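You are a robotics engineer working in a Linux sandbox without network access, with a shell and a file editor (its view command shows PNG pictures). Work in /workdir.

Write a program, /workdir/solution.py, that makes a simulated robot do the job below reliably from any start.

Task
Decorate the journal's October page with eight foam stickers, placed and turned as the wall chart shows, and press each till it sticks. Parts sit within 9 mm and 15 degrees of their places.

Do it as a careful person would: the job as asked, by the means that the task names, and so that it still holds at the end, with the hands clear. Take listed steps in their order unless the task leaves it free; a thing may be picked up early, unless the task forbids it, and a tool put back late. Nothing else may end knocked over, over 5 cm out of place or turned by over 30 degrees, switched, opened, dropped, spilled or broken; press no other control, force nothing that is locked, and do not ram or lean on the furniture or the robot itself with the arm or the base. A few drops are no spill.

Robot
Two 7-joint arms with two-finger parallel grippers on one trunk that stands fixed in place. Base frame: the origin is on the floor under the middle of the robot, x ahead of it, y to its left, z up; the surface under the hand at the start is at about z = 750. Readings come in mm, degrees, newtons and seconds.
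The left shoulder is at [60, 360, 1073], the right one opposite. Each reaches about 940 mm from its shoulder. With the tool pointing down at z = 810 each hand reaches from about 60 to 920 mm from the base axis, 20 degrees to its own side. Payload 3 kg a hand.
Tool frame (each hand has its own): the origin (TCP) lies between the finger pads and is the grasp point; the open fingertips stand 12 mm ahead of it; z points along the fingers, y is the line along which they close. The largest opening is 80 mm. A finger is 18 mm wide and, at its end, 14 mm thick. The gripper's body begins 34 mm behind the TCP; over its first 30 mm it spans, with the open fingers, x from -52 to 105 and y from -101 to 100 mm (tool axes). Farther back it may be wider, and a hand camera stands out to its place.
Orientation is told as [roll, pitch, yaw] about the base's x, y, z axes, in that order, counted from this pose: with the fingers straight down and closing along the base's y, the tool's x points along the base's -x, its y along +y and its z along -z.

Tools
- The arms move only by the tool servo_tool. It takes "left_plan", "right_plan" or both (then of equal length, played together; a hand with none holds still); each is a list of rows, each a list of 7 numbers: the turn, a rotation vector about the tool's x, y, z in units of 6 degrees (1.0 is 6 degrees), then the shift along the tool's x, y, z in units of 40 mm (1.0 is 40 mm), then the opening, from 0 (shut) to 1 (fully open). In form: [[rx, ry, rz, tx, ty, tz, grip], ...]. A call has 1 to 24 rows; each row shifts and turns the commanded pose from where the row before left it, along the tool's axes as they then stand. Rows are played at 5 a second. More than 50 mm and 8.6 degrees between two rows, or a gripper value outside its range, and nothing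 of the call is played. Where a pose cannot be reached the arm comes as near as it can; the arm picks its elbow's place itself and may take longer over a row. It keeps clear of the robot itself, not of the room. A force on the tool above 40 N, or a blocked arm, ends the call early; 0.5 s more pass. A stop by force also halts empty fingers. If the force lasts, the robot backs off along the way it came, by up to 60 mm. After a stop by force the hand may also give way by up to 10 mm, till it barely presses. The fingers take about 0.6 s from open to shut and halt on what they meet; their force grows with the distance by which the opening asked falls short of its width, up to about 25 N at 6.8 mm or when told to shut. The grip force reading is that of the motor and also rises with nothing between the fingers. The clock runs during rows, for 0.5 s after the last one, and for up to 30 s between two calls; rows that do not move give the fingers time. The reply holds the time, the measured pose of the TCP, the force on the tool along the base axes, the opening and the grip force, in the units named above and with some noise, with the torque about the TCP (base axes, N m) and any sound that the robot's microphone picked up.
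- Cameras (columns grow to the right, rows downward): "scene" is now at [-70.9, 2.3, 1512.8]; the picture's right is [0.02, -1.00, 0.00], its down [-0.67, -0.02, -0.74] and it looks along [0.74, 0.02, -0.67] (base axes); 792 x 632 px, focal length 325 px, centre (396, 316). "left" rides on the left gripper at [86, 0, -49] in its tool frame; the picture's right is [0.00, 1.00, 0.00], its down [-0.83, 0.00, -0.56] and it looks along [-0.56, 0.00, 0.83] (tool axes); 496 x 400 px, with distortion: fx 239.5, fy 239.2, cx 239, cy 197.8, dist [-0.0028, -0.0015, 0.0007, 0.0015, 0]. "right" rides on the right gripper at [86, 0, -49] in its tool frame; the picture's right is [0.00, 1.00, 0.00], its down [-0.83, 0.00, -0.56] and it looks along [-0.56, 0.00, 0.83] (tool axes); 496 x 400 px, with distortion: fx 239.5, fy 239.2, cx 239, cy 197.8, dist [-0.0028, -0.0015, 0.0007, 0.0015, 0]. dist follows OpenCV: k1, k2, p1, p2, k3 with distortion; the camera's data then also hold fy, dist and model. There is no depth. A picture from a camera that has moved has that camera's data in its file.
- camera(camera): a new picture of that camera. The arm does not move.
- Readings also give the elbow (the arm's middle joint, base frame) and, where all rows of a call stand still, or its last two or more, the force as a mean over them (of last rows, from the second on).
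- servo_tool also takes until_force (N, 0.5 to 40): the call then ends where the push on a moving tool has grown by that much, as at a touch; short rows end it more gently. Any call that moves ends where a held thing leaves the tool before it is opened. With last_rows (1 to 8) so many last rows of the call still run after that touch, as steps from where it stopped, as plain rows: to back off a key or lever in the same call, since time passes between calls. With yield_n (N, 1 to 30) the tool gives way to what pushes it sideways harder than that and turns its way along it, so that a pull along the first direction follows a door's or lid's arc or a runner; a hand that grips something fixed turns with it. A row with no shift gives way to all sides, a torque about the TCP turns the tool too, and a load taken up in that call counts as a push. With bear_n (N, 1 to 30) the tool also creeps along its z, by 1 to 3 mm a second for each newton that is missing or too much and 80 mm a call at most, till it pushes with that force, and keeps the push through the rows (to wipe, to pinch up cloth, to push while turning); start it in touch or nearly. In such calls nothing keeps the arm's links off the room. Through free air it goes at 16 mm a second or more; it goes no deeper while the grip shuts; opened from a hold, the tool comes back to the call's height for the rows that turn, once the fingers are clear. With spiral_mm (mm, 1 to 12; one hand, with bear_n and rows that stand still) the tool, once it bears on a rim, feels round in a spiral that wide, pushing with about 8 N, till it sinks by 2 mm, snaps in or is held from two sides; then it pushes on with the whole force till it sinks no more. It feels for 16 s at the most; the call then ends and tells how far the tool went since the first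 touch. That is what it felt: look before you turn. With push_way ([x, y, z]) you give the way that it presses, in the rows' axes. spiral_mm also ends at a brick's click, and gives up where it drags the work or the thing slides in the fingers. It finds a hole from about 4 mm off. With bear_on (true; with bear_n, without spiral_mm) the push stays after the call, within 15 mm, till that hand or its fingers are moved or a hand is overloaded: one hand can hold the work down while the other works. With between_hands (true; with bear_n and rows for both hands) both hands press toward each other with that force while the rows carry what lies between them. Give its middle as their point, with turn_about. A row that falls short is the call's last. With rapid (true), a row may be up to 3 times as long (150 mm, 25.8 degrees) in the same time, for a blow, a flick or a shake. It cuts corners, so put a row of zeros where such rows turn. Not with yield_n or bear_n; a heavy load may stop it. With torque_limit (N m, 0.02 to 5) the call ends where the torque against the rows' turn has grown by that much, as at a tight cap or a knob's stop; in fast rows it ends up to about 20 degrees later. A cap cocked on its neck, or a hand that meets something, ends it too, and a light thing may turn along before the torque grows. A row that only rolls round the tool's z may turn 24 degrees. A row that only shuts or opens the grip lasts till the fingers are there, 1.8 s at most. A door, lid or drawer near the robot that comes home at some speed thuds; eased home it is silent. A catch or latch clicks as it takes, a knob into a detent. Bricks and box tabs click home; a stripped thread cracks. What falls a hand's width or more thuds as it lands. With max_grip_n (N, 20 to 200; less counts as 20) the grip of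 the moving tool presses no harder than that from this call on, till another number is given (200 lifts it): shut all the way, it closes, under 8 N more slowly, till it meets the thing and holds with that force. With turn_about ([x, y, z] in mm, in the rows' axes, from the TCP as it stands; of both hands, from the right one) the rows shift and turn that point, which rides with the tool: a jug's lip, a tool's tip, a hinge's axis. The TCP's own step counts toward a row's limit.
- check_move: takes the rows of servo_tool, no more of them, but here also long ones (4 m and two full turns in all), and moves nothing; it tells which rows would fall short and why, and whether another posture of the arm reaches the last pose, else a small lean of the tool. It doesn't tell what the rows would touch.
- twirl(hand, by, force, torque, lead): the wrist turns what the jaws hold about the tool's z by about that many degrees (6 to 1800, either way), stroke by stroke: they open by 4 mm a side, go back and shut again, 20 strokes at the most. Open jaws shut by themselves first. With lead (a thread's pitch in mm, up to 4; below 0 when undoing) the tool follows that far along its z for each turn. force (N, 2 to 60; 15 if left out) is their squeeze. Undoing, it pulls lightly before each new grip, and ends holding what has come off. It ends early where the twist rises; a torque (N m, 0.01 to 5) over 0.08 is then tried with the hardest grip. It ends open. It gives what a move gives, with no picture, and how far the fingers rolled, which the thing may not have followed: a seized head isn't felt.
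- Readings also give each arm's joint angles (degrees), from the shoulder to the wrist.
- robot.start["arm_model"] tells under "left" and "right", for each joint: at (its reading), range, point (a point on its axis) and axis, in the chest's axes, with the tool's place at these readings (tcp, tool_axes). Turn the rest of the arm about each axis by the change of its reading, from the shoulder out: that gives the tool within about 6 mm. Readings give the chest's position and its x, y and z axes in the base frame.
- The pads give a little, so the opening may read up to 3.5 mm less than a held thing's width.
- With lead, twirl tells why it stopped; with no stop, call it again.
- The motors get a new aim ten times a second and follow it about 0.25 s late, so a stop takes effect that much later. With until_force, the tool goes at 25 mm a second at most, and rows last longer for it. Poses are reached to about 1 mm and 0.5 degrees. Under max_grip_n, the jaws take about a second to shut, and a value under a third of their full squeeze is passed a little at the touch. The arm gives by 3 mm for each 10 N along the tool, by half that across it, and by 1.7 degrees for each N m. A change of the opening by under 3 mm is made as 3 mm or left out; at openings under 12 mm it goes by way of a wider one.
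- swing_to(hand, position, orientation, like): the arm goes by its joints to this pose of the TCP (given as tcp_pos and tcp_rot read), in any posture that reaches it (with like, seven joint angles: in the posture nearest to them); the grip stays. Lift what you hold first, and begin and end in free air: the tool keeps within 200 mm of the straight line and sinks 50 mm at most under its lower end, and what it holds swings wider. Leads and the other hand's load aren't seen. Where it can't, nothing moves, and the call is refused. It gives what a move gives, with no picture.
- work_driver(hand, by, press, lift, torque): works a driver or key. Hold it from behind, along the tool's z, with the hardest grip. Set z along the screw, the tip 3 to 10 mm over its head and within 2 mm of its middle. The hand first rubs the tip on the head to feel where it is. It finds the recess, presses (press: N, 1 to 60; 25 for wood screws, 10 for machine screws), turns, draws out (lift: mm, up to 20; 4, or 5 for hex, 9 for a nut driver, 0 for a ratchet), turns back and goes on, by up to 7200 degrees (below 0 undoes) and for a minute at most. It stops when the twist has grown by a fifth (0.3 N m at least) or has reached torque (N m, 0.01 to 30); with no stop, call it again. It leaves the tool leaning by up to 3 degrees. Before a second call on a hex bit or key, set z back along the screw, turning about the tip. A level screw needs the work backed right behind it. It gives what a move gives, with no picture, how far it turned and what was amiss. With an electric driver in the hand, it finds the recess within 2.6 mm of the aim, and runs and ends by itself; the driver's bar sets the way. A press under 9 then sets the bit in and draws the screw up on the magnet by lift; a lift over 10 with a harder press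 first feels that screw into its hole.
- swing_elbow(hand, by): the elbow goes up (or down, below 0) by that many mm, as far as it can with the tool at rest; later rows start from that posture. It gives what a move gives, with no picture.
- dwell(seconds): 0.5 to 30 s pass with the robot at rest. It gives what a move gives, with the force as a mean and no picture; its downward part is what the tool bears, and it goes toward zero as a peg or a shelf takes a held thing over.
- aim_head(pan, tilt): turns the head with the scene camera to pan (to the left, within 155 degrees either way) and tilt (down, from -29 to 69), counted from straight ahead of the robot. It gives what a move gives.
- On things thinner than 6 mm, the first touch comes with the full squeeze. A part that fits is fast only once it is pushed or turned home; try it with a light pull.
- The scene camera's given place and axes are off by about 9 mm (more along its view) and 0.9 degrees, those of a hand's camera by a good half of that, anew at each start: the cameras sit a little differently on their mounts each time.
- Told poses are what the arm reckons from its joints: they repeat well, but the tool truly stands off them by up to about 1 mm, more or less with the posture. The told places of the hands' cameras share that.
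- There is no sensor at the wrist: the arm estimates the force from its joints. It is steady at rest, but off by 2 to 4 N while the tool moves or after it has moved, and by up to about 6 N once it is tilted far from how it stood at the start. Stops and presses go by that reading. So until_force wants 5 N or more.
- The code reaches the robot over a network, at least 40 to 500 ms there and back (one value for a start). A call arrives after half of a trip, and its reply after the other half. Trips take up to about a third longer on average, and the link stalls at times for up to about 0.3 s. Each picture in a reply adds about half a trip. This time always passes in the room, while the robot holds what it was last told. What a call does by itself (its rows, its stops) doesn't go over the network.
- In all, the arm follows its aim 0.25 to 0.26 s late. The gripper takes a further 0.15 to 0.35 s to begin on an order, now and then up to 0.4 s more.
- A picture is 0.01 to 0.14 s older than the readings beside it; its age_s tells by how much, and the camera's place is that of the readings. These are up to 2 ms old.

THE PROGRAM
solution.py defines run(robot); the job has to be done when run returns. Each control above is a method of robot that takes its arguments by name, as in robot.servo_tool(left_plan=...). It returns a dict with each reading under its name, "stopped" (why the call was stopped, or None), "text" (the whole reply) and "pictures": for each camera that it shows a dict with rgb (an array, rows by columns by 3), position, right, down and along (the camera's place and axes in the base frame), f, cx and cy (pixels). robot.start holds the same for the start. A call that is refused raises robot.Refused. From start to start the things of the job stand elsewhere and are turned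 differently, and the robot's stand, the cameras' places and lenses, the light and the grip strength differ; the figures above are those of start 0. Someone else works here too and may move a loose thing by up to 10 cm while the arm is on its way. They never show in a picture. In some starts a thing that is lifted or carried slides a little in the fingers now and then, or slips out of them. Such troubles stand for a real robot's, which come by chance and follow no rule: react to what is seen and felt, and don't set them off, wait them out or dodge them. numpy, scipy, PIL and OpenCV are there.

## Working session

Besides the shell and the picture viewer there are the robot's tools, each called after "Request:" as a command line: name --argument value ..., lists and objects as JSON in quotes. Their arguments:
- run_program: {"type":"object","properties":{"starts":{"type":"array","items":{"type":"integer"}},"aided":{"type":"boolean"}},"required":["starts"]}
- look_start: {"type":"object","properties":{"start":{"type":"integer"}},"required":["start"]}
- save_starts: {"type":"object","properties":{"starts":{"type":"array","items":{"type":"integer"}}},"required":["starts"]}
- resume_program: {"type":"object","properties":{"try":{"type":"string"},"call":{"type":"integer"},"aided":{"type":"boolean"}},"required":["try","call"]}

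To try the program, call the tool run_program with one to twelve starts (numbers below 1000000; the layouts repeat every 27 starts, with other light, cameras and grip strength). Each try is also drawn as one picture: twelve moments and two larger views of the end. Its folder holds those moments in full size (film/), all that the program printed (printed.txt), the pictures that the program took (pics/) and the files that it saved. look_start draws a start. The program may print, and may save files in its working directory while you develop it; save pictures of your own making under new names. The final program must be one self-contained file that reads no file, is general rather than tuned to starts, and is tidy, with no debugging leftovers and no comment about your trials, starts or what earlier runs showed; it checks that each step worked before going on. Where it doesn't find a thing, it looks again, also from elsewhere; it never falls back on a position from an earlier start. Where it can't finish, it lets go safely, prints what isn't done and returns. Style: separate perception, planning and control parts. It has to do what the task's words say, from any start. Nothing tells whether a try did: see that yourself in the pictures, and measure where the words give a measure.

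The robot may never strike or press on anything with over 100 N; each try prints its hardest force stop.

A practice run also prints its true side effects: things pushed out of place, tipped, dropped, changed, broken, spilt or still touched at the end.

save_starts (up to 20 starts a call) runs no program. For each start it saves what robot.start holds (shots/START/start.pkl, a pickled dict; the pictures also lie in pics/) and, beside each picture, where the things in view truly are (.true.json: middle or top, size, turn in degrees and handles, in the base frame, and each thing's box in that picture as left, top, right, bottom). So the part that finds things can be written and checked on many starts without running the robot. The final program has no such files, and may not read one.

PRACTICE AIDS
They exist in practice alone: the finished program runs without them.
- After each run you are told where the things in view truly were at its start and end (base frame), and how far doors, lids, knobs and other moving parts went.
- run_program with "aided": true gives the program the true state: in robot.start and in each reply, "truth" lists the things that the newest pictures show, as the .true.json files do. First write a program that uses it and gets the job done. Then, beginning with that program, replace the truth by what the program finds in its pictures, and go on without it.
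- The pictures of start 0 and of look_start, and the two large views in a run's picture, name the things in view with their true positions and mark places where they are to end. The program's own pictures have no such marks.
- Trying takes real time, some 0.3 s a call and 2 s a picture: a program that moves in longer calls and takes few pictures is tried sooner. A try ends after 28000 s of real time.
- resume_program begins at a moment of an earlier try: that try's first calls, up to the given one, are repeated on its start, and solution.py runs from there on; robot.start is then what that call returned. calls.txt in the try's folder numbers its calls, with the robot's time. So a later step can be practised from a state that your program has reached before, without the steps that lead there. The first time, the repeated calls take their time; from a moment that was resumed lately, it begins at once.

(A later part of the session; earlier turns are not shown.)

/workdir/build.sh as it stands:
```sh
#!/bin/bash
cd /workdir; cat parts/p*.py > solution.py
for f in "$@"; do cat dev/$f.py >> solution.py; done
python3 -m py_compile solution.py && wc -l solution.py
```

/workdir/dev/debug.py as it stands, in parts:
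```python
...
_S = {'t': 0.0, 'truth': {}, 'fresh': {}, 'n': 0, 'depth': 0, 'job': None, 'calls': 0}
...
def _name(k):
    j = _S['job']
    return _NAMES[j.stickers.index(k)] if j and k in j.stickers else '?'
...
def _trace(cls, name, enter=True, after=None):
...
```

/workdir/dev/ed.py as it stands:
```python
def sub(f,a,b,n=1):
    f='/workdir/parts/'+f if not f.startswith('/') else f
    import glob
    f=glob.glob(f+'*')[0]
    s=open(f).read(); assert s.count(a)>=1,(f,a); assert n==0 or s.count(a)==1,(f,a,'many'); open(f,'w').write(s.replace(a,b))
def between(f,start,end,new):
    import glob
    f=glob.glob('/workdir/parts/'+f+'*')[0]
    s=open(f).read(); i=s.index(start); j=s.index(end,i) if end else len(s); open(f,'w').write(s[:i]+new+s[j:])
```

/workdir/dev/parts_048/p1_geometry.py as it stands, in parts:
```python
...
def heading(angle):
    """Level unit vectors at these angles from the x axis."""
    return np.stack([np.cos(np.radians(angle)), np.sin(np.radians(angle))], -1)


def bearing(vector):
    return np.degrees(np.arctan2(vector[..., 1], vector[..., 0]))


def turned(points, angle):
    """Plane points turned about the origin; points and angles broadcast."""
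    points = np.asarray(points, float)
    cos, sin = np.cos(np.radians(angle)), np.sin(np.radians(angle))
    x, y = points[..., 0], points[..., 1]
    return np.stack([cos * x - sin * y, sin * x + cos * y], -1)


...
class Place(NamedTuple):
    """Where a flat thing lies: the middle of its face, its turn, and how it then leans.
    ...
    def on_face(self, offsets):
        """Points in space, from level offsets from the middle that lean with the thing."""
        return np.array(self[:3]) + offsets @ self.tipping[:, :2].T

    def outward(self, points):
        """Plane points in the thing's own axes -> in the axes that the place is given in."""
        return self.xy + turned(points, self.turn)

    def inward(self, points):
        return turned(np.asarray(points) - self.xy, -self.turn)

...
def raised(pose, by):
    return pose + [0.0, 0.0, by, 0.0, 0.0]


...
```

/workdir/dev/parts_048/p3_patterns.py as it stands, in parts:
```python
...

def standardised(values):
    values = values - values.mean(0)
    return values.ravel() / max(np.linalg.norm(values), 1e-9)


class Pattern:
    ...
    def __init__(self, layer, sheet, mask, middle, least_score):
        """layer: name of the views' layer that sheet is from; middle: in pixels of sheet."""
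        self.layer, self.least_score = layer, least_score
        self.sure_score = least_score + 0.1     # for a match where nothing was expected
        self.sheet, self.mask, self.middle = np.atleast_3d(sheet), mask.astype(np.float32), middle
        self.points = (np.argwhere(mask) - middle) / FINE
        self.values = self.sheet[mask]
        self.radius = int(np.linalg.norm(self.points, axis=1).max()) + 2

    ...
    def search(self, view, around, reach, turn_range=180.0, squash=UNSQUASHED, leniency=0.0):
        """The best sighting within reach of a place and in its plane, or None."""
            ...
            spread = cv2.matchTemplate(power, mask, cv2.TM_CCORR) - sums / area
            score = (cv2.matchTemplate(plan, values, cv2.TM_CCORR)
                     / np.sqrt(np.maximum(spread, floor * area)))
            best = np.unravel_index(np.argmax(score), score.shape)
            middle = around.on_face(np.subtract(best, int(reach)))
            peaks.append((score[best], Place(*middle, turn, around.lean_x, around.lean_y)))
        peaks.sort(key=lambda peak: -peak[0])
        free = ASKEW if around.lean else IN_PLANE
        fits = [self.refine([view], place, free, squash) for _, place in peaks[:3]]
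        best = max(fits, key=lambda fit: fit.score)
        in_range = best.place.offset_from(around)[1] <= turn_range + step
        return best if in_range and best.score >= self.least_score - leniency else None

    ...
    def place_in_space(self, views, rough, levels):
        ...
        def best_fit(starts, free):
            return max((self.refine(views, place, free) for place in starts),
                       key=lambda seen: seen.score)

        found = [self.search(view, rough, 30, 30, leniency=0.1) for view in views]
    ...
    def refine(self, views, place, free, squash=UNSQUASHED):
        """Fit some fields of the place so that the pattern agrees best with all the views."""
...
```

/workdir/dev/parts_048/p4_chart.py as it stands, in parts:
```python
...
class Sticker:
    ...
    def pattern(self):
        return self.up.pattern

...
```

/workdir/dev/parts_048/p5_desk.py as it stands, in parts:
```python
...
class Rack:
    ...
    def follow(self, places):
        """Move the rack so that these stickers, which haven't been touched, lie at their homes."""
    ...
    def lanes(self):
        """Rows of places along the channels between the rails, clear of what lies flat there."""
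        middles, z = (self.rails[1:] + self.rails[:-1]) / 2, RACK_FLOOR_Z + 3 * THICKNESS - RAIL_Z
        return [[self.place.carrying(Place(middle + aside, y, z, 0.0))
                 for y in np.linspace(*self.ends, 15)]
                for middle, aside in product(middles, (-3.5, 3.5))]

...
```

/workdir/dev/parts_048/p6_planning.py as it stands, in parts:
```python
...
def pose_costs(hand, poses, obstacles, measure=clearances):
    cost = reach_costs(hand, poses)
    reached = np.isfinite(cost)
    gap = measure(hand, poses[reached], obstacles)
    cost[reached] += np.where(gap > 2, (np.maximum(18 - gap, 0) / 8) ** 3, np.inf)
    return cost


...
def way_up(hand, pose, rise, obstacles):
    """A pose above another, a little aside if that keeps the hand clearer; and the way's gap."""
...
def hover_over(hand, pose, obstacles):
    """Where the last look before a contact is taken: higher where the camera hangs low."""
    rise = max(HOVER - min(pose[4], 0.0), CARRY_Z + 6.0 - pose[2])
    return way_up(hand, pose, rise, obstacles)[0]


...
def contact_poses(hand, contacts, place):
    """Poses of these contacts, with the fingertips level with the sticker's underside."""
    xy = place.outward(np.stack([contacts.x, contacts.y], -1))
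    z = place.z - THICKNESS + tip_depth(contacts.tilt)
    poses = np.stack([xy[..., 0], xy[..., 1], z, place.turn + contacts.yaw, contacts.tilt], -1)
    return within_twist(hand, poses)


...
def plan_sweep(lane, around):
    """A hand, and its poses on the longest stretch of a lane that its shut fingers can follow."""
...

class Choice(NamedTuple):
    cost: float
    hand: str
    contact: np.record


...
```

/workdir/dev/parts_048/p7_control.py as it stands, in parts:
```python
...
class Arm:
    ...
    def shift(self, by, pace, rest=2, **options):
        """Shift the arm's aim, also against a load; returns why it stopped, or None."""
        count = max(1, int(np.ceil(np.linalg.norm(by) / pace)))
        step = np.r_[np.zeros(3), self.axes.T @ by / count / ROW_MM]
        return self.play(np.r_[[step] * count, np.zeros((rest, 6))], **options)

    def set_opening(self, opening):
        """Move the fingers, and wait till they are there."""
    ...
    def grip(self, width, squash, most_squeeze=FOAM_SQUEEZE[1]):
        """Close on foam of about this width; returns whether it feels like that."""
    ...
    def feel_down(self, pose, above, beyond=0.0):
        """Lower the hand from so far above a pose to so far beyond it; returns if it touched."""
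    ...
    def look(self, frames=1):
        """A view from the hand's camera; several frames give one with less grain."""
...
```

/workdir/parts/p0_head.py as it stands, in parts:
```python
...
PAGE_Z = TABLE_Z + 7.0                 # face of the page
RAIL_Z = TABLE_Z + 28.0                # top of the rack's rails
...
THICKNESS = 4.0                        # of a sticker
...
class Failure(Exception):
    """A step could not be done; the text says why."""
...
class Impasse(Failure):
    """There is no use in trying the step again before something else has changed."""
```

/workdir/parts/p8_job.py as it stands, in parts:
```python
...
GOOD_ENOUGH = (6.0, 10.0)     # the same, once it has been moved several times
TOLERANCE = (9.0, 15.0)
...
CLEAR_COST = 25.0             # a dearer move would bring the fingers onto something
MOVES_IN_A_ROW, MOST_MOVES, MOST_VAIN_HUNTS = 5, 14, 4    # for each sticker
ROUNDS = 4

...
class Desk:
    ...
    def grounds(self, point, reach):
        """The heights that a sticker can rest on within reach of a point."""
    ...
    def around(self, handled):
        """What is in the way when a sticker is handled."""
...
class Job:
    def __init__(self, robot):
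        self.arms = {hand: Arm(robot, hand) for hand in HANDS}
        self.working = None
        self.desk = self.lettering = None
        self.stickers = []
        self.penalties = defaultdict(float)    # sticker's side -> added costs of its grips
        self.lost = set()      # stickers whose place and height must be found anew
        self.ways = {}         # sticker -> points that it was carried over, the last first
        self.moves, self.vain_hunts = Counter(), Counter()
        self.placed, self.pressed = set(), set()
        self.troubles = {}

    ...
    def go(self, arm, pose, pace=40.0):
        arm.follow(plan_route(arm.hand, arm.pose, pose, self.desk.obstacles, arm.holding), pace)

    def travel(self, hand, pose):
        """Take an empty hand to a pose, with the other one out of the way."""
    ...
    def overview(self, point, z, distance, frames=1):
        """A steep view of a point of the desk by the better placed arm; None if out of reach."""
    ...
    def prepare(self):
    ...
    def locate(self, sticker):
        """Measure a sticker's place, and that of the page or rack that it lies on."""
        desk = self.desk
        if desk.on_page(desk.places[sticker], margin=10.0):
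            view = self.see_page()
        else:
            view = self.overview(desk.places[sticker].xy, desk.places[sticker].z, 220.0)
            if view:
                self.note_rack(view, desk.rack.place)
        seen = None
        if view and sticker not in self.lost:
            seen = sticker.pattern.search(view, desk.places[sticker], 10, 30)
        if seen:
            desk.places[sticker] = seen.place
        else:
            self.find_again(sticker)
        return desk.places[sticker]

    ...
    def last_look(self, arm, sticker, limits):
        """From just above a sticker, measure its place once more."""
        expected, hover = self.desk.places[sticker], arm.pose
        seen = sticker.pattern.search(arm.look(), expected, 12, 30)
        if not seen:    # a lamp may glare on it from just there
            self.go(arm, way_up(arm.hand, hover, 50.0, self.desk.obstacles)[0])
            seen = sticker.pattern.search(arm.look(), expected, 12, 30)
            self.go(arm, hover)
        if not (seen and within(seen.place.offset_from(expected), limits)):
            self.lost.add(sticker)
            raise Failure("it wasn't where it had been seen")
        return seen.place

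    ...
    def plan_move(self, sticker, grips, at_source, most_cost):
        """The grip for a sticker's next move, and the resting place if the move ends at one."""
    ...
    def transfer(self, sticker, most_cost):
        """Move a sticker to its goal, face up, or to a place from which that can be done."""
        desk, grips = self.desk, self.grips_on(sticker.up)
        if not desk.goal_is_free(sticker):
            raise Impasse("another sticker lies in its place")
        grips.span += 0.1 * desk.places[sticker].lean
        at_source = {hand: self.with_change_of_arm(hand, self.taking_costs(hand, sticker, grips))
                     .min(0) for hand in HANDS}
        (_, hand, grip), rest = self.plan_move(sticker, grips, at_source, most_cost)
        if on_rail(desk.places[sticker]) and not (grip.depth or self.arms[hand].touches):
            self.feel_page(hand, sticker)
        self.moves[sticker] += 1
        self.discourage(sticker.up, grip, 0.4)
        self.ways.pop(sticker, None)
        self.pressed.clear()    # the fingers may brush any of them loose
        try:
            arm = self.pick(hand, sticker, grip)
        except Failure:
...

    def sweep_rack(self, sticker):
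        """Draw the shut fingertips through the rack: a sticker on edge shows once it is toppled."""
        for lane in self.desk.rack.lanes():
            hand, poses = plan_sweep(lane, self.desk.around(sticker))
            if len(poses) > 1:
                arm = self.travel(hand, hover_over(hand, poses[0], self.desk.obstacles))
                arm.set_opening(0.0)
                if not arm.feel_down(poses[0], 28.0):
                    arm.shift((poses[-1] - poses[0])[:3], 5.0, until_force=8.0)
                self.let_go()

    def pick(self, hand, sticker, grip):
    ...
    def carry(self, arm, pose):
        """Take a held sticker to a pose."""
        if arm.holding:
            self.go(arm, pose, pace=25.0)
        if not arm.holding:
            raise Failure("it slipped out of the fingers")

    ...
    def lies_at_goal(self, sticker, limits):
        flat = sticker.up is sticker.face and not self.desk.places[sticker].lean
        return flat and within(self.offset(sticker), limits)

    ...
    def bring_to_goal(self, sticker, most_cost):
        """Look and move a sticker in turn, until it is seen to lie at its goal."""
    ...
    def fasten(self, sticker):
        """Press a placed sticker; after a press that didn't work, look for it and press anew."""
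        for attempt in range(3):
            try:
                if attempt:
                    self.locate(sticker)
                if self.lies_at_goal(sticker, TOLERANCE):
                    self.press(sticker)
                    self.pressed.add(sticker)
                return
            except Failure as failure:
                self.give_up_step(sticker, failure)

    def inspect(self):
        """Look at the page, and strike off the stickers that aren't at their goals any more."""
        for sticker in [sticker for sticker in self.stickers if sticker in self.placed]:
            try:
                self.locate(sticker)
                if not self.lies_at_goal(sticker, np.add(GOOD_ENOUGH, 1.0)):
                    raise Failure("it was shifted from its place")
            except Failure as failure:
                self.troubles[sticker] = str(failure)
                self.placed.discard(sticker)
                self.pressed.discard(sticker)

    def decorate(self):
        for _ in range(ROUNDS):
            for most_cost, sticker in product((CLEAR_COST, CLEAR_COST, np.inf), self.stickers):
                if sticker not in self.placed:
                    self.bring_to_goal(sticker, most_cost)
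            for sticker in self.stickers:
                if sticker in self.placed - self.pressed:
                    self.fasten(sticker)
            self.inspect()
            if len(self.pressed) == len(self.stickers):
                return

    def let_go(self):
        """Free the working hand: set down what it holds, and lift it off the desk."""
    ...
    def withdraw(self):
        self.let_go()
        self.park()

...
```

```bash
cd /workdir && cat > /tmp/e.py <<'E'
exec(open('/workdir/dev/ed.py').read())
sub('p3','''        self.sure_score = least_score + 0.1     # for a match where nothing was expected
''','''        self.sure_score = least_score + 0.1     # for a match where nothing was expected
        self.clear_score = (self.sure_score + 1.0) / 2    # under it, glare may skew a match
''')
sub('p3','''def standardised(values):''','''def clearest(*sightings):
    return max(filter(None, sightings), key=lambda seen: seen.score, default=None)


def standardised(values):''')
sub('p3','''        fits = [self.refine([view], place, free, squash) for _, place in peaks[:3]]
        best = max(fits, key=lambda fit: fit.score)
''','''        best = clearest(*(self.refine([view], place, free, squash) for _, place in peaks[:3]))
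''')
sub('p3','''            return max((self.refine(views, place, free) for place in starts),
                       key=lambda seen: seen.score)
''','''            return clearest(*(self.refine(views, place, free) for place in starts))
''')
sub('p8','''        seen = None
        if view and sticker not in self.lost:
            seen = sticker.pattern.search(view, desk.places[sticker], 10, 30)
        if seen:
''','''        expected, pattern, seen = desk.places[sticker], sticker.pattern, None
        if view and sticker not in self.lost:
            seen = pattern.search(view, expected, 10, 30)
        if seen and seen.score < pattern.clear_score:
            view = self.overview(expected.xy, expected.z, 170.0)
            seen = clearest(seen, view and pattern.search(view, expected, 10, 30))
        if seen:
''')
sub('p8','''        if not seen:    # a lamp may glare on it from just there
            self.go(arm, way_up(arm.hand, hover, 50.0, self.desk.obstacles)[0])
            seen = sticker.pattern.search(arm.look(), expected, 12, 30)
''','''        if not seen or seen.score < sticker.pattern.clear_score:
            self.go(arm, way_up(arm.hand, hover, 50.0, self.desk.obstacles)[0])
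            seen = clearest(seen, sticker.pattern.search(arm.look(), expected, 12, 30))
''')
# pressing whatever is within the tolerance
sub('p8','''        """Look at the page, and strike off the stickers that aren't at their goals any more."""
        for sticker in [sticker for sticker in self.stickers if sticker in self.placed]:
            try:
                self.locate(sticker)
                if not self.lies_at_goal(sticker, np.add(GOOD_ENOUGH, 1.0)):
                    raise Failure("it was shifted from its place")
''','''        """Look at the page, and strike off the stickers that aren't at their goals any more."""
        for sticker in filter((self.placed | self.pressed).__contains__, self.stickers):
            try:
                self.locate(sticker)
                if not self.lies_at_goal(sticker, np.add(GOOD_ENOUGH, 1.0)):
                    self.placed.discard(sticker)
                if not self.lies_at_goal(sticker, TOLERANCE):
                    raise Failure("it was shifted from its place")
''')
sub('p8','''        for sticker in filter((self.placed | self.pressed).__contains__, self.stickers):
            try:
''','''        for sticker in self.stickers:
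            if sticker not in self.placed | self.pressed:
                continue
            try:
''')
sub('p8','''                if sticker in self.placed - self.pressed:
                    self.fasten(sticker)
            self.inspect()
            if len(self.pressed) == len(self.stickers):
''','''                if sticker not in self.pressed | self.lost:
                    self.fasten(sticker)
            self.inspect()
            if len(self.placed & self.pressed) == len(self.stickers):
''')
sub('p8','''"""Press a placed sticker; after a press that didn't work, look for it and press anew."""''',
 '''"""Press a sticker if it lies right; after a press that didn't work, look and press anew."""''')
sub('p6','np.where(gap > 2, (np.maximum(18 - gap, 0) / 8) ** 3, np.inf)','np.where(gap > 0.5, (np.maximum(18 - gap, 0) / 8) ** 3, np.inf)')
# nudging
sub('p6','''class Choice(NamedTuple):''','''def plan_nudge(sticker, place, grounds, around):
    """The same for a push that gets a leaning sticker off its prop; None if there is no room."""
    rim = place.on_face(turned(sticker.outline, place.turn))
    downhill = bearing(np.array([place.lean_y, -place.lean_x]))
    for turn, z in product(downhill + np.array([0, 40, -40, 80, -80]), sorted(grounds)):
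        if rim[:, 2].max() > z + 3.5:
            rear = np.min((rim[rim[:, 2] > z, :2] - place.xy) @ heading(turn))
            lane = [Place(*(place.xy + along * heading(turn)), z + THICKNESS + 1.0, turn)
                    for along in rear + np.arange(-20.0, 6.0, 5.0)]
            hand, poses = plan_sweep(lane, around)
            if len(poses) == len(lane):
                return hand, poses
    return None


class Choice(NamedTuple):''')
sub('p8','''    def sweep_rack(self, sticker):
        """Draw the shut fingertips through the rack: a sticker on edge shows once it is toppled."""
        for lane in self.desk.rack.lanes():
            hand, poses = plan_sweep(lane, self.desk.around(sticker))
            if len(poses) > 1:
                arm = self.travel(hand, hover_over(hand, poses[0], self.desk.obstacles))
                arm.set_opening(0.0)
                if not arm.feel_down(poses[0], 28.0):
                    arm.shift((poses[-1] - poses[0])[:3], 5.0, until_force=8.0)
                self.let_go()
''','''    def sweep(self, hand, poses):
        """Lower the shut fingertips at the first of a row of poses, and draw them to the last."""
        arm = self.travel(hand, hover_over(hand, poses[0], self.desk.obstacles))
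        arm.set_opening(0.0)
        if not arm.feel_down(raised(poses[0], arm.touch_height), 28.0):
            arm.shift((poses[-1] - poses[0])[:3], 5.0, until_force=8.0)
        self.let_go()

    def sweep_rack(self, sticker):
        """Sweep the channels between the rails: a sticker on edge shows once it is toppled."""
        for lane in self.desk.rack.lanes():
            hand, poses = plan_sweep(lane, self.desk.around(sticker))
            if len(poses) > 1:
                self.sweep(hand, poses)

    def nudge(self, sticker):
        """Push a leaning sticker so that it may come to lie flat; returns whether that was tried."""
        desk, place = self.desk, self.desk.places[sticker]
        push = self.nudges[sticker] < MOST_NUDGES and plan_nudge(
            sticker, place, desk.grounds(place.xy, 30.0), desk.around(sticker))
        if push:
            self.nudges[sticker] += 1
            self.lost.add(sticker)
            self.pressed.clear()
            self.sweep(*push)
        return bool(push)
''')
sub('p8','''        (_, hand, grip), rest = self.plan_move(sticker, grips, at_source, most_cost)
        if on_rail''','''        least_cost = min(np.min(grips.cost + costs) for costs in at_source.values())
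        if desk.places[sticker].lean and least_cost > AWKWARD_COST:
            if np.isfinite(most_cost):
                raise Impasse("it leans where the fingers can't take it well")
            if self.nudge(sticker):
                return
        (_, hand, grip), rest = self.plan_move(sticker, grips, at_source, most_cost)
        if on_rail''')
sub('p8','''MOVES_IN_A_ROW, MOST_MOVES, MOST_VAIN_HUNTS = 5, 14, 4    # for each sticker
''','''AWKWARD_COST = 10.0           # a dearer grip on a leaning sticker will hardly hold
MOVES_IN_A_ROW, MOST_MOVES, MOST_NUDGES, MOST_VAIN_HUNTS = 5, 14, 3, 4    # for each sticker
''')
sub('p8','self.moves, self.vain_hunts = Counter(), Counter()','self.moves, self.nudges, self.vain_hunts = Counter(), Counter(), Counter()')
E
python3 /tmp/e.py && ./build.sh && python3 dev/lint.py; cat dev/debug.py; cat dev/e25.py; grep -n "^ *44[0-9] \|^ *27[0-9] " runs/048_start4033/calls.txt
```

```text
2375 solution.py
long: [2101]
once: []
undefined: set()


# ---- development logging ----
import json, pickle, time, traceback
_LOG = open('log.txt', 'w')
_S = {'t': 0.0, 'truth': {}, 'fresh': {}, 'n': 0, 'depth': 0, 'job': None, 'calls': 0}
_NAMES = ['ice cream', 'donut', 'ice lolly', 'macaron', 'strawberry', 'cupcake', 'cheesecake', 'chocolate cake']
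np.set_printoptions(linewidth=200, suppress=True, precision=1)
def _log(*a):
    print('%6.1f c%-4d' % (_S['t'], _S['calls']), '  ' * _S['depth'], *a, file=_LOG, flush=True)
def _name(k):
    j = _S['job']
    return _NAMES[j.stickers.index(k)] if j and k in j.stickers else '?'
def _fmt(v):
    if isinstance(v, Sticker): return _name(v)
    if isinstance(v, Place): return '(%.1f %.1f %.1f %.1f' % tuple(v[:4]) + (' lean %.0f %.0f)' % v[4:] if v.lean else ')')
    if isinstance(v, Arm): return v.hand
    if isinstance(v, np.record): return '<x%.1f y%.1f yaw%.0f t%.0f d%.1f o%.1f w%.1f c%.1f>' % tuple(v)
    if isinstance(v, np.recarray): return 'contacts'
    if isinstance(v, np.ndarray): return str(v) if v.size < 7 else 'arr'
    if isinstance(v, (float, np.floating)): return '%.2f' % v
    if isinstance(v, (tuple, list)): return '[' + ' '.join(map(_fmt, v[:8])) + ']'
    if isinstance(v, Pattern): return v.layer
    if isinstance(v, (View, Obstacles)): return type(v).__name__
    if isinstance(v, dict): return 'dict'
    return str(v)
def _trace(cls, name, enter=True, after=None):
    inner = getattr(cls, name)
    def outer(self, *a, **k):
        if enter: _log(name, *map(_fmt, a)); _S['depth'] += 1
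        try:
            r = inner(self, *a, **k)
        except Exception as e:
            _log('!!', name, type(e).__name__, e); raise
        finally:
            if enter: _S['depth'] -= 1
        if after: _log(' ' + name, *([] if enter else map(_fmt, a)), '->', _fmt(r), after(self, r, *a))
        return r
    setattr(cls, name, outer)
def _true(k, place):
    t = _S['fresh'].get('foam %s sticker' % _name(k))
    if not t: return ''
    if k.up is k.back or t['tilt'] > 90: return 'TRUE back %s yaw %s tilt %s' % (t['centre'], t['yaw'], t['tilt'])
    p = _tplace(k, t); a = _S['job'].arms[_S['job'].working]
    return 'TRUE %s tilt %s err(hand axes) %s %.0f' % (_fmt(p), t['tilt'], turned(place.xy - p.xy, -a.pose[3]), wrapped(place.turn - p.turn))
_DT = [-10, 0, 20, 0, 0, -20, 0, 20]
def _tplace(k, t):
    dt = _DT[_S['job'].stickers.index(k)]; o = turned(k.face.outline, dt)
    return Place(*(t['centre'][:2] - turned((o.min(0) + o.max(0)) / 2, t['yaw'] + 90)), t['centre'][2] + 2, wrapped(t['yaw'] + 90 + dt))
def _armstate(a): return '%s pose %s F %s open %.1f asked %.1f sq %.1f elbow %s' % (a.hand, a.pose, a.force, a.opening, a.asked_opening, a.squeeze, np.int32(a.joints))
for _n in ('prepare', 'bring_to_goal', 'fasten', 'inspect', 'transfer', 'pick', 'lay', 'press', 'let_go', 'withdraw', 'hunt', 'hand_over', 'receive', 'feel_page', 'sweep_rack'): _trace(Job, _n)
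_trace(Job, 'calibrate', False, lambda s, r, a: '%s bias %s' % (np.round(a.mount, 2), a.biases[-1]))
_trace(Job, 'locate', False, lambda s, r, k: 'off %s %s' % (_fmt(s.offset(k)), _true(k, r)))
_trace(Job, 'stickers_around', False, lambda s, r, p: len(r))
_trace(Job, 'confirm', False, lambda s, r, k, p: ''); _trace(Desk, 'note_litter', False, lambda s, r, *a: len(s.litter))
_trace(Job, 'last_look', False, lambda s, r, a, k, l: _true(k, r))
_trace(Job, 'grip_as_held', False, lambda s, r, a, k, g: _true(k, hand_place(a.pose)))
_trace(Job, 'note_rack', False, lambda s, r, *a: '%s rails %s' % (_fmt(s.desk.rack.place), s.desk.rack.rails))
_trace(Job, 'note_page', False, lambda s, r, *a: '%s %s %s' % (s.working, _fmt(s.desk.page), [(t['centre'], t['yaw']) for n, t in _S['fresh'].items() if n == 'bullet journal']))
for _n in ('grip', 'press_down', 'feel_down', 'unwind'): _trace(Arm, _n, False, lambda s, r, *a: _armstate(s))
_note, _look, _play, _init, _plan = Arm.note, Arm.look, Arm.play, Job.__init__, plan_transfer
def _n2(self, reply):
    _S['t'] = reply.get('t', _S['t']); _S['truth'].update({t['name']: t for t in reply.get('truth') or []}); _note(self, reply)
Arm.note = _n2
def _p2(self, steps, **o):
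    _S['calls'] += -(-len(steps) // 24)
    r = _play(self, steps, **o)
    if r and 'as was asked' not in r: _log('STOP', r[:70], _armstate(self))
    return r
Arm.play = _p2
def _l2(self, frames=1):
    _S['calls'] += frames
    robot = self.robot
    class Tap:
        def camera(_, **k):
            r = robot.camera(**k); _S['fresh'] = {t['name']: t for t in r.get('truth') or []}; _S.setdefault('last', {}).update(_S['fresh']); return r
    self.robot = Tap()
    try: v = _look(self, frames)
    finally: self.robot = robot
    print(json.dumps([_S['calls'], self.hand, self.opening, {n: [t['centre'], t['yaw'], t['tilt']] for n, t in _S['fresh'].items() if n.startswith('foam')}]), file=_TRUTH, flush=True)
    print(self.hand, self.biases[-1].round(2).tolist(), self.pose.round(0).tolist(), file=_BIAS, flush=True)
    return v
_BIAS = open('bias.txt', 'w'); _TRUTH = open('truth.txt', 'w')
Arm.look = _l2
def _i2(self, robot):
    _init(self, robot); _S['job'] = self
Job.__init__ = _i2
def plan_transfer(*a):
    r = _plan(*a); _log('plan', _fmt(r)); return r
_sq = Arm.squeeze_to
def _sq2(self, opening):
    series, play = [], Arm.play
    def tap(s, steps, **o):
        r = play(s, steps, **o); series.append('%s%.1f/%.1f' % ('!' if r else '', s.opening, s.squeeze)); return r
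    Arm.play = tap
    try: return _sq(self, opening)
    finally: Arm.play = play; _log('squeeze_to %.1f:' % opening, *series)
Arm.squeeze_to = _sq2
_off = offered
_srch = Pattern.search
def _s2(self, view, around, reach, turn_range=180.0, squash=UNSQUASHED, leniency=0.0):
    r = _srch(self, view, around, reach, turn_range, squash, leniency)
    if around.z > 1000:
        k = next(k for k in _S['job'].stickers if k.face.pattern is self)
        _log('offer expected', _fmt(around), 'seen', r and (_fmt(r.place), round(r.score, 2)), _true(k, r.place if r else around))
    return r
Pattern.search = _s2

def run(robot):
    job = Job(robot)
    for arm in job.arms.values():
        arm.follow([raised(arm.pose, max(1050.0 - arm.pose[2], 0.0)), PARKED[arm.hand]])
    def st(a): return '%s %s' % (np.int32(a.pose), np.int32(a.joints))
    g = job.arms['right']
    for M in ([460, 0, 1110], [500, 0, 1110], [470, 70, 1110], [530, 0, 1130]):
        m = np.r_[M, 135.0, 0.0]
        for low in ([461, 0, 830, 140, 14], [756, -181, 960, 125, 0]):
            try:
                g.follow([np.r_[low[:2], 1000, low[3:]], np.array(low, float)]); a = st(g)
                g.follow([m], 25.0); b = st(g); r = ''
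                if g.wound_up:
                    try: g.unwind(m, MEETING_JOINTS); r = 'swung ' + st(g)
                    except Failure as e: r = 'REFUSED'
                try: g.follow([m + [0, 0, 0, 0, -180]]); u = st(g)
                except Failure as e: u = 'SHORT ' + st(g)
                _log(a, '|', b, r, '|', u)
                g.follow([m]); g.follow([PARKED['right']])
            except Failure as e: _log('FAIL', e, st(g))
            g.unwind(PARKED['right'], PARKED_JOINTS)
270:270 549.0 s camera
271:271 550.9 s servo_tool
272:272 552.3 s servo_tool
273:273 552.5 s camera
274:274 552.9 s camera
275:275 561.4 s servo_tool
276:276 563.8 s servo_tool
277:277 566.8 s servo_tool
278:278 568.7 s servo_tool
279:279 574.3 s servo_tool
440:440 905.0 s camera
441:441 907.1 s servo_tool
442:442 907.3 s camera
443:443 909.4 s servo_tool
444:444 911.2 s servo_tool
445:445 911.5 s camera
446:446 917.9 s servo_tool
447:447 921.9 s servo_tool
448:448 924.8 s servo_tool
449:449 926.8 s servo_tool
```

```bash
cd /workdir && grep -l "on purpose" dev/e*.py; for f in $(grep -l "on purpose" dev/e*.py); do echo "== $f"; cat $f; done | tail -60; sed -n 2101p solution.py; sed -n '/def find_rack/,/def note_page/p' parts/p8_job.py
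```

```text
dev/e18.py
dev/e19.py
== dev/e18.py

def run(robot):
    global places_to_look
    job = Job(robot); job.prepare(); desk = job.desk; out = open('fin.txt', 'w')
    rng = np.random.default_rng(int(abs(robot.start['left_tcp_pos'][0]) * 10))
    places_to_look = lambda middle, old=places_to_look: old(middle)[:3]
    lay, state = Job.lay, {}
    def drop(self, arm, sticker, grip, end):
        Job.lay = lay
        for _ in range(30):
            xy = desk.rack.place.outward(desk.rack.middle + rng.uniform([-80, -75], [55, 75]))
            pose = np.r_[xy, CARRY_Z + rng.uniform(0, 25), arm.pose[3:]]
            if np.linalg.norm(xy - arm.pose[:2]) > 12 and pose_costs(arm.hand, pose[None], desk.obstacles, travel_clearances)[0] < 3: break
        else: pose = raised(arm.pose, 15)
        self.carry(arm, pose); arm.set_opening(arm.asked_opening + 25); arm.look()
        state['t'] = _S['fresh'].get('foam %s sticker' % _name(sticker))
        raise Failure('dropped on purpose')
    for i in [0] + list(1 + rng.permutation(7)[:4]):
        k = job.stickers[i]; state.clear()
        Job.lay = drop
        t0 = _S['t']
        for cost in (CLEAR_COST, np.inf):
            if k not in job.placed: job.bring_to_goal(k, cost)
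        Job.lay = lay; t = state.get('t')
        print(_name(k)[:6], 't%.0f' % t0, t and (np.int32(desk.rack.place.inward(t['centre'][:2])).tolist(), round(t['centre'][2]), t['tilt']), 'OK' if k in job.placed else 'FAIL ' + job.troubles.get(k, ''), 'moves', job.moves[k], file=out, flush=True)
    job.withdraw()
== dev/e19.py

def run(robot):
    global places_to_look
    job = Job(robot); job.prepare(); desk = job.desk; out = open('fin.txt', 'w')
    rng = np.random.default_rng(int(abs(robot.start['left_tcp_pos'][0]) * 10))
    places_to_look = lambda middle, old=places_to_look: old(middle)[:3]
    lay, state = Job.lay, {}
    def drop(self, arm, sticker, grip, end):
        Job.lay = lay
        kind = state['kind'] = rng.choice(['rack', 'rack', 'edge', 'near'])
        for _ in range(60):
            if kind == 'rack': xy = desk.rack.place.outward(desk.rack.middle + rng.uniform([-95, -75], [55, 75]))
            elif kind == 'edge': xy = desk.page.outward([[rng.uniform(-105, 20), -70 + rng.uniform(-12, 8)], [-105 + rng.uniform(-12, 8), rng.uniform(-70, 60)]][rng.integers(2)])
            else: xy = rng.uniform([520, desk.rack.place.y - 50], [660, desk.page.y])
            pose = np.r_[xy, CARRY_Z + rng.uniform(0, 10), arm.pose[3:]]
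            if np.linalg.norm(xy - arm.pose[:2]) > 12 and pose_costs(arm.hand, pose[None], desk.obstacles, travel_clearances)[0] < 3: break
        else: pose = raised(arm.pose, 15)
        self.carry(arm, pose); arm.set_opening(arm.asked_opening + 25); arm.look()
        state['t'] = _S['fresh'].get('foam %s sticker' % _name(sticker))
        raise Failure('dropped on purpose')
    for i in rng.permutation(8)[:6]:
        k = job.stickers[i]; state.clear()
        Job.lay = drop
        t0 = _S['t']
        for cost in (CLEAR_COST, np.inf):
            if k not in job.placed: job.bring_to_goal(k, cost)
        Job.lay = lay; t = state.get('t')
        print(_name(k)[:6], 't%.0f' % t0, state.get('kind'), t and (np.int32((desk.rack.place if state['kind'] == 'rack' else desk.page).inward(t['centre'][:2])).tolist(), round(t['centre'][2]), t['tilt']), 'OK' if k in job.placed else 'FAIL ' + job.troubles.get(k, ''), 'moves', job.moves[k], '' if k in job.placed else (lambda t: t and (np.int32(desk.rack.place.inward(t['centre'][:2])).tolist(), t['centre'], t['tilt']))(_S['last'].get('foam %s sticker' % _name(k))), file=out, flush=True)
    job.withdraw()
        """Push a leaning sticker so that it may come to lie flat; returns whether that was tried."""
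    def find_rack(self, views):
        """Note where the stickers lie on the first green thing that carries most of them."""
        middle = np.mean([view.eye[:2] for view in views], 0)
        others = (self.overview(point, RAIL_Z, 330.0) for point in places_to_look(middle))
        for view in filter(None, chain(views, others)):
            for patch in green_patches(view):
                places = self.stickers_around(patch)
                if len(places) > STICKER_COUNT // 2:
                    self.desk.rack = Rack(places)
                    self.lost = set(self.stickers) - set(places)
                    self.desk.places = places | dict.fromkeys(self.lost, self.desk.rack.place)
                    return
        raise Failure("the rack with the stickers wasn't found")

    # --- looking ---

    def note_page(self, view, reach=130.0):
```

```bash
cd /workdir && python3 - <<'E'
exec(open('/workdir/dev/ed.py').read())
sub('p8','"""Push a leaning sticker so that it may come to lie flat; returns whether that was tried."""','"""Push a leaning sticker so that it may come to lie flat; returns if there was room."""')
s=open('dev/debug.py').read()
s=s.replace("'feel_page', 'sweep_rack'): _trace(Job, _n)","'feel_page', 'sweep_rack', 'nudge', 'sweep'): _trace(Job, _n)")
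open('dev/debug.py','w').write(s)
E
cat > dev/e26.py <<'E'

AWKWARD_COST = 5.0
def run(robot):
    global places_to_look
    job = Job(robot); job.prepare(); desk = job.desk; out = open('fin.txt', 'w')
    rng = np.random.default_rng(int(abs(robot.start['left_tcp_pos'][0]) * 10))
    places_to_look = lambda middle, old=places_to_look: old(middle)[:3]
    lay, state = Job.lay, {}
    def drop(self, arm, sticker, grip, end):
        Job.lay = lay
        kind = state['kind'] = rng.choice(['rack', 'edge', 'edge'])
        for _ in range(60):
            if kind == 'rack':
                xy = desk.rack.place.outward([rng.choice(desk.rack.rails) + rng.choice([-1, 1]) * rng.uniform(9, 16), desk.rack.middle[1] + rng.uniform(-70, 70)])
                z = RAIL_Z + THICKNESS + 3 + grip.depth
            else:
                xy = desk.page.outward([[rng.uniform(-95, 20), -70 - rng.uniform(1, 6)], [-105 - rng.uniform(1, 6), rng.uniform(-60, 50)]][rng.integers(2)])
                z = PAGE_Z + THICKNESS + 3 + grip.depth
            pose = contact_poses(arm.hand, grip, Place(*xy, z + THICKNESS, arm.pose[3] - grip.yaw + rng.uniform(-40, 40) * (kind != 'rack')))
            if np.linalg.norm(xy - arm.pose[:2]) > 8 and pose_costs(arm.hand, pose[None], desk.obstacles)[0] < 3: break
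        else: pose = raised(arm.pose, 15)
        self.carry(arm, raised(pose, 15)); arm.follow([pose], pace=5.0); arm.set_opening(arm.asked_opening + 16); arm.follow([raised(pose, 30)]); arm.look()
        state['t'] = _S['fresh'].get('foam %s sticker' % _name(sticker))
        raise Failure('dropped on purpose')
    for i in rng.permutation(8)[:6]:
        k = job.stickers[i]; state.clear()
        Job.lay = drop
        t0 = _S['t']
        for cost in (CLEAR_COST, np.inf):
            if k not in job.placed: job.bring_to_goal(k, cost)
        Job.lay = lay; t = state.get('t')
        print(_name(k)[:6], 't%.0f' % t0, state.get('kind'), t and (np.int32((desk.rack.place if state['kind'] == 'rack' else desk.page).inward(t['centre'][:2])).tolist(), round(t['centre'][2]), t['tilt']), 'OK' if k in job.placed else 'FAIL ' + job.troubles.get(k, ''), 'moves', job.moves[k], 'nudges', job.nudges[k], '' if k in job.placed else (lambda t: t and (np.int32(desk.rack.place.inward(t['centre'][:2])).tolist(), t['centre'], t['tilt']))(_S['last'].get('foam %s sticker' % _name(k))), file=out, flush=True)
    job.withdraw()
E
./build.sh && python3 dev/lint.py && ./build.sh debug e26
```

```text
2375 solution.py
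long: []
once: []
undefined: set()
2515 solution.py
```

Request:
run_program --starts '[2013,2016,2021,4033]' --aided true

```text
start 2013: the program ran to its end; ended at 1915 s after 1044 calls; force stops 0; side effects: foam cake is still touched; picture: runs/049_start2013/film.png
truly, at the start (base frame, mm): foam ice cream sticker middle [854.0, -70.0, 780.0], turned -84.0 degrees; foam donut sticker middle [720.0, -28.0, 780.0], turned -84.0 degrees; foam ice lolly sticker middle [780.0, -21.0, 780.0], turned -84.0 degrees; foam macaron sticker middle [847.0, -14.0, 780.0], turned -84.0 degrees; foam cupcake sticker middle [732.0, -139.0, 780.0], turned -84.0 degrees; foam cheesecake sticker middle [786.0, -77.0, 780.0], turned -84.0 degrees; foam chocolate cake sticker middle [791.0, -133.0, 780.0], turned -84.0 degrees; foam strawberry sticker middle [726.0, -83.0, 780.0], turned -84.0 degrees; magenta gel pen cap middle [658.0, 103.0, 885.0], turned 67.0 degrees; pink highlighter cap middle [675.0, 135.0, 866.0], turned 77.0 degrees; black fineliner cap middle [669.0, 79.0, 879.0], turned 64.0 degrees; grey fineliner cap middle [704.0, 147.0, 879.0], turned 170.0 degrees; blue fineliner cap middle [693.0, 68.0, 879.0], turned 82.0 degrees; mint highlighter cap middle [728.0, 125.0, 866.0], turned 119.0 degrees; lilac highlighter cap middle [724.0, 85.0, 866.0], turned 78.0 degrees; magenta gel pen middle [668.0, 104.0, 827.0], turned 67.0 degrees
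truly, at the end (base frame, mm): foam ice cream sticker middle [677.0, 265.0, 759.0], turned -77.0 degrees; foam donut sticker middle [687.0, 222.0, 759.0], turned -95.0 degrees; foam ice lolly sticker middle [679.0, 183.0, 759.0], turned -112.0 degrees; foam macaron sticker middle [612.0, 180.0, 759.0], turned -91.0 degrees; foam cupcake sticker middle [495.0, 230.0, 757.0], turned -96.0 degrees; foam cheesecake sticker middle [787.0, -77.0, 780.0], turned -84.0 degrees; foam chocolate cake sticker middle [588.0, -529.0, 1003.0], turned 100.0 degrees; donut sticker middle [606.0, 541.0, 759.0], turned -94.0 degrees; washi tape roll middle [535.0, 618.0, 757.0], turned -20.0 degrees; sticker pack middle [633.0, 509.0, 757.0], turned -94.0 degrees; sticker book cover middle [570.0, 495.0, 757.0], turned to -0.0 degrees (shut 0.0, open 175.0); macaron sticker middle [563.0, 479.0, 761.0], turned -91.0 degrees; ice cream sticker middle [617.0, 486.0, 758.0], turned -94.0 degrees; sticker book middle [570.0, 495.0, 753.0], turned -94.0 degrees; gold tassel middle [503.0, 495.0, 751.0], turned -70.0 degrees; star sticker sheet middle [600.0, 690.0, 750.0], turned -97.0 degrees
truly, parts that move: sticker sheet fold turns from 0 (shut) to 70 (open) degrees: 0 at the start, 0 to 0 on the way, 0 at the end; sticker pack end flap turns from 0 (shut) to 178 (open) degrees: -0 at the start, -0 to -0 on the way, -0 at the end; sticker sheet fold turns from 0 (shut) to 70 (open) degrees: -0 at the start, -0 to -0 on the way, -0 at the end; thermal printer power switch slides from 0 (shut) to 10 (open) mm: 0 at the start, 0 to 0 on the way, 0 at the end; sticker sheet fold turns from 0 (shut) to 70 (open) degrees: 0 at the start, 0 to 0 on the way, 0 at the end; thermal printer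 design dial turns from -45 (shut) to 45 (open) degrees: -0 at the start, -0 to -0 on the way, -0 at the end; october page turns from 0 (shut) to 178 (open) degrees: -0 at the start, -0 to -0 on the way, -0 at the end; blank page turns from 0 (shut) to 178 (open) degrees: -0 at the start, -0 to -0 on the way, -0 at the end

start 2016: the program ran to its end; ended at 1382 s after 831 calls; force stops 0; side effects: foam donut is still touched; picture: runs/049_start2016/film.png
truly, at the start (base frame, mm): foam ice cream sticker middle [865.0, -82.0, 780.0], turned -86.0 degrees; foam donut sticker middle [732.0, -36.0, 780.0], turned -86.0 degrees; foam ice lolly sticker middle [792.0, -32.0, 780.0], turned -86.0 degrees; foam macaron sticker middle [860.0, -26.0, 780.0], turned -86.0 degrees; foam cupcake sticker middle [741.0, -148.0, 780.0], turned -86.0 degrees; foam cheesecake sticker middle [797.0, -87.0, 780.0], turned -86.0 degrees; foam chocolate cake sticker middle [801.0, -143.0, 780.0], turned -86.0 degrees; foam strawberry sticker middle [737.0, -92.0, 780.0], turned -86.0 degrees; thermal printer power switch middle [625.0, -299.0, 805.0], slid to 0.0 (shut 0.0, open 10.0); thermal printer design dial middle [629.0, -252.0, 807.0], turned to -0.0 degrees (shut -45.0, open 45.0); print key middle [627.0, -280.0, 802.0], slid to -0.0 (shut 0.0, open 2.0); magenta gel pen cap middle [658.0, 103.0, 885.0], turned 67.0 degrees; pink highlighter cap middle [675.0, 135.0, 866.0], turned 77.0 degrees; black fineliner cap middle [669.0, 79.0, 879.0], turned 64.0 degrees; thermal printer lid middle [699.0, -280.0, 805.0], turned to -0.0 degrees (shut 0.0, open 105.0); grey fineliner cap middle [704.0, 147.0, 879.0], turned 170.0 degrees
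truly, at the end (base frame, mm): foam ice cream sticker middle [865.0, -82.0, 780.0], turned -86.0 degrees; foam donut sticker middle [574.0, -611.0, 1008.0], turned -90.0 degrees; foam ice lolly sticker middle [680.0, 182.0, 759.0], turned -114.0 degrees; foam macaron sticker middle [840.0, -50.0, 772.0], turned -91.0 degrees; foam cupcake sticker middle [528.0, 277.0, 759.0], turned -70.0 degrees; foam cheesecake sticker middle [524.0, 232.0, 759.0], turned -89.0 degrees; foam chocolate cake sticker middle [802.0, -143.0, 780.0], turned -86.0 degrees; foam strawberry sticker middle [756.0, -55.0, 762.0], turned 27.0 degrees; cupcake sticker middle [558.0, 549.0, 762.0], turned -94.0 degrees; donut sticker middle [606.0, 541.0, 759.0], turned -94.0 degrees; cheesecake sticker middle [557.0, 518.0, 762.0], turned -94.0 degrees; washi tape roll middle [535.0, 618.0, 757.0], turned -20.0 degrees; chocolate cake sticker middle [646.0, 541.0, 757.0], turned -94.0 degrees; sticker pack middle [633.0, 510.0, 757.0], turned -94.0 degrees; sticker book cover middle [570.0, 495.0, 757.0], turned to -0.0 degrees (shut 0.0, open 175.0); macaron sticker middle [563.0, 480.0, 761.0], turned -91.0 degrees
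truly, parts that move: thermal printer power switch slides from 0 (shut) to 10 (open) mm: 0 at the start, 0 to 0 on the way, 0 at the end; thermal printer design dial turns from -45 (shut) to 45 (open) degrees: -0 at the start, -0 to -0 on the way, -0 at the end; print key slides from 0 (shut) to 2 (open) mm: -0 at the start, -0 to -0 on the way, -0 at the end; thermal printer lid turns from 0 (shut) to 105 (open) degrees: -0 at the start, -0 to -0 on the way, -0 at the end; sticker sheet fold turns from 0 (shut) to 70 (open) degrees: 0 at the start, 0 to 0 on the way, 0 at the end; sticker pack end flap turns from 0 (shut) to 178 (open) degrees: -0 at the start, -0 to -0 on the way, -0 at the end; sticker sheet fold turns from 0 (shut) to 70 (open) degrees: 0 at the start, 0 to 0 on the way, 0 at the end; sticker sheet fold turns from 0 (shut) to 70 (open) degrees: -0 at the start, -0 to -0 on the way, -0 at the end

start 2021: the program ran to its end; ended at 1234 s after 634 calls; force stops 0; side effects: none; picture: runs/049_start2021/film.png
truly, at the start (base frame, mm): foam ice cream sticker middle [819.0, -107.0, 780.0], turned -90.0 degrees; foam donut sticker middle [690.0, -52.0, 780.0], turned -90.0 degrees; foam ice lolly sticker middle [750.0, -52.0, 780.0], turned -90.0 degrees; foam macaron sticker middle [818.0, -52.0, 780.0], turned -90.0 degrees; foam cupcake sticker middle [691.0, -164.0, 780.0], turned -90.0 degrees; foam cheesecake sticker middle [751.0, -108.0, 780.0], turned -90.0 degrees; foam chocolate cake sticker middle [751.0, -164.0, 780.0], turned -90.0 degrees; foam strawberry sticker middle [691.0, -108.0, 780.0], turned -90.0 degrees; grey fineliner cap middle [704.0, 147.0, 879.0], turned 170.0 degrees; magenta gel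 pen cap middle [658.0, 103.0, 885.0], turned 67.0 degrees; pink highlighter cap middle [675.0, 135.0, 866.0], turned 77.0 degrees; thermal printer design dial middle [629.0, -252.0, 807.0], turned to -0.0 degrees (shut -45.0, open 45.0); mint highlighter cap middle [728.0, 125.0, 866.0], turned 119.0 degrees; black fineliner cap middle [669.0, 79.0, 879.0], turned 64.0 degrees; print key middle [627.0, -280.0, 802.0], slid to -0.0 (shut 0.0, open 2.0); thermal printer power switch middle [625.0, -299.0, 805.0], slid to 0.0 (shut 0.0, open 10.0)
truly, at the end (base frame, mm): foam ice cream sticker middle [819.0, -107.0, 780.0], turned -89.0 degrees; foam donut sticker middle [687.0, 223.0, 759.0], turned -91.0 degrees; foam ice lolly sticker middle [678.0, 181.0, 759.0], turned -109.0 degrees; foam macaron sticker middle [713.0, -137.0, 762.0], turned -20.0 degrees; foam cupcake sticker middle [528.0, 272.0, 759.0], turned -70.0 degrees; foam cheesecake sticker middle [524.0, 232.0, 759.0], turned -89.0 degrees; foam chocolate cake sticker middle [528.0, 183.0, 759.0], turned -110.0 degrees; foam strawberry sticker middle [691.0, -109.0, 780.0], turned -89.0 degrees; cupcake sticker middle [558.0, 548.0, 762.0], turned -94.0 degrees; donut sticker middle [606.0, 541.0, 759.0], turned -94.0 degrees; washi tape roll middle [535.0, 618.0, 757.0], turned -20.0 degrees; sticker pack middle [633.0, 509.0, 757.0], turned -94.0 degrees; sticker book cover middle [570.0, 495.0, 757.0], turned to -0.0 degrees (shut 0.0, open 175.0); macaron sticker middle [562.0, 479.0, 761.0], turned -91.0 degrees; ice cream sticker middle [617.0, 486.0, 758.0], turned -94.0 degrees; sticker book middle [570.0, 495.0, 753.0], turned -94.0 degrees
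truly, parts that move: thermal printer design dial turns from -45 (shut) to 45 (open) degrees: -0 at the start, -0 to -0 on the way, -0 at the end; print key slides from 0 (shut) to 2 (open) mm: -0 at the start, -0 to -0 on the way, -0 at the end; thermal printer power switch slides from 0 (shut) to 10 (open) mm: 0 at the start, 0 to 0 on the way, 0 at the end; sticker sheet fold turns from 0 (shut) to 70 (open) degrees: 0 at the start, 0 to 0 on the way, 0 at the end; sticker pack end flap turns from 0 (shut) to 178 (open) degrees: -0 at the start, -0 to -0 on the way, -0 at the end; sticker sheet fold turns from 0 (shut) to 70 (open) degrees: 0 at the start, 0 to 0 on the way, 0 at the end; sticker sheet fold turns from 0 (shut) to 70 (open) degrees: -0 at the start, -0 to -0 on the way, -0 at the end; thermal printer lid turns from 0 (shut) to 105 (open) degrees: -0 at the start, -0 to -0 on the way, -0 at the end

start 4033: the program ran to its end; ended at 1227 s after 608 calls; force stops 0; side effects: none; picture: runs/049_start4033/film.png
truly, at the start (base frame, mm): foam ice cream sticker middle [828.0, 9.0, 780.0], turned -96.0 degrees; foam donut sticker middle [706.0, 78.0, 780.0], turned -96.0 degrees; foam ice lolly sticker middle [766.0, 72.0, 780.0], turned -96.0 degrees; foam macaron sticker middle [834.0, 65.0, 780.0], turned -96.0 degrees; foam cupcake sticker middle [695.0, -33.0, 780.0], turned -96.0 degrees; foam cheesecake sticker middle [760.0, 16.0, 780.0], turned -96.0 degrees; foam chocolate cake sticker middle [754.0, -39.0, 780.0], turned -96.0 degrees; foam strawberry sticker middle [701.0, 23.0, 780.0], turned -96.0 degrees; thermal printer design dial middle [629.0, -152.0, 807.0], turned to -0.0 degrees (shut -45.0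, open 45.0); thermal printer power switch middle [625.0, -199.0, 805.0], slid to 0.0 (shut 0.0, open 10.0); print key middle [627.0, -180.0, 802.0], slid to -0.0 (shut 0.0, open 2.0); grey fineliner cap middle [704.0, 247.0, 879.0], turned 170.0 degrees; magenta gel pen cap middle [658.0, 203.0, 885.0], turned 67.0 degrees; pink highlighter cap middle [675.0, 235.0, 866.0], turned 77.0 degrees; thermal printer lid middle [699.0, -180.0, 805.0], turned to -0.0 degrees (shut 0.0, open 105.0); thermal printer middle [642.0, -180.0, 778.0], turned -90.0 degrees
truly, at the end (base frame, mm): foam ice cream sticker middle [831.0, 10.0, 780.0], turned -96.0 degrees; foam donut sticker middle [689.0, 326.0, 759.0], turned -91.0 degrees; foam ice lolly sticker middle [768.0, 73.0, 780.0], turned -96.0 degrees; foam macaron sticker middle [618.0, 280.0, 759.0], turned -90.0 degrees; foam cupcake sticker middle [529.0, 379.0, 759.0], turned -70.0 degrees; foam cheesecake sticker middle [525.0, 329.0, 759.0], turned -88.0 degrees; foam chocolate cake sticker middle [530.0, 285.0, 759.0], turned -112.0 degrees; foam strawberry sticker middle [576.0, 383.0, 759.0], turned -88.0 degrees; macaron sticker middle [563.0, 579.0, 761.0], turned -91.0 degrees; cheesecake sticker middle [557.0, 618.0, 762.0], turned -94.0 degrees; ice cream sticker middle [617.0, 586.0, 758.0], turned -94.0 degrees; sticker book cover middle [570.0, 595.0, 757.0], turned to -0.0 degrees (shut 0.0, open 175.0); tracker page fold middle [607.0, 523.0, 758.0], turned to 0.9 degrees (shut 0.0, open 60.0); sticker book middle [570.0, 595.0, 753.0], turned -93.0 degrees; sticker pack middle [633.0, 610.0, 757.0], turned -94.0 degrees; earth sticker middle [626.0, 497.0, 762.0], turned -90.0 degrees
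truly, parts that move: thermal printer design dial turns from -45 (shut) to 45 (open) degrees: -0 at the start, -0 to -0 on the way, -0 at the end; thermal printer power switch slides from 0 (shut) to 10 (open) mm: 0 at the start, 0 to 0 on the way, 0 at the end; print key slides from 0 (shut) to 2 (open) mm: -0 at the start, -0 to -0 on the way, -0 at the end; thermal printer lid turns from 0 (shut) to 105 (open) degrees: -0 at the start, -0 to -0 on the way, -0 at the end; sticker sheet fold turns from 0 (shut) to 70 (open) degrees: 0 at the start, 0 to 0 on the way, 0 at the end; sticker pack end flap turns from 0 (shut) to 178 (open) degrees: -0 at the start, -0 to -0 on the way, -0 at the end; sticker sheet fold turns from 0 (shut) to 70 (open) degrees: 0 at the start, 0 to 0 on the way, 0 at the end; sticker book cover turns from 0 (shut) to 175 (open) degrees: -0 at the start, -0 to -0 on the way, -0 at the end
```

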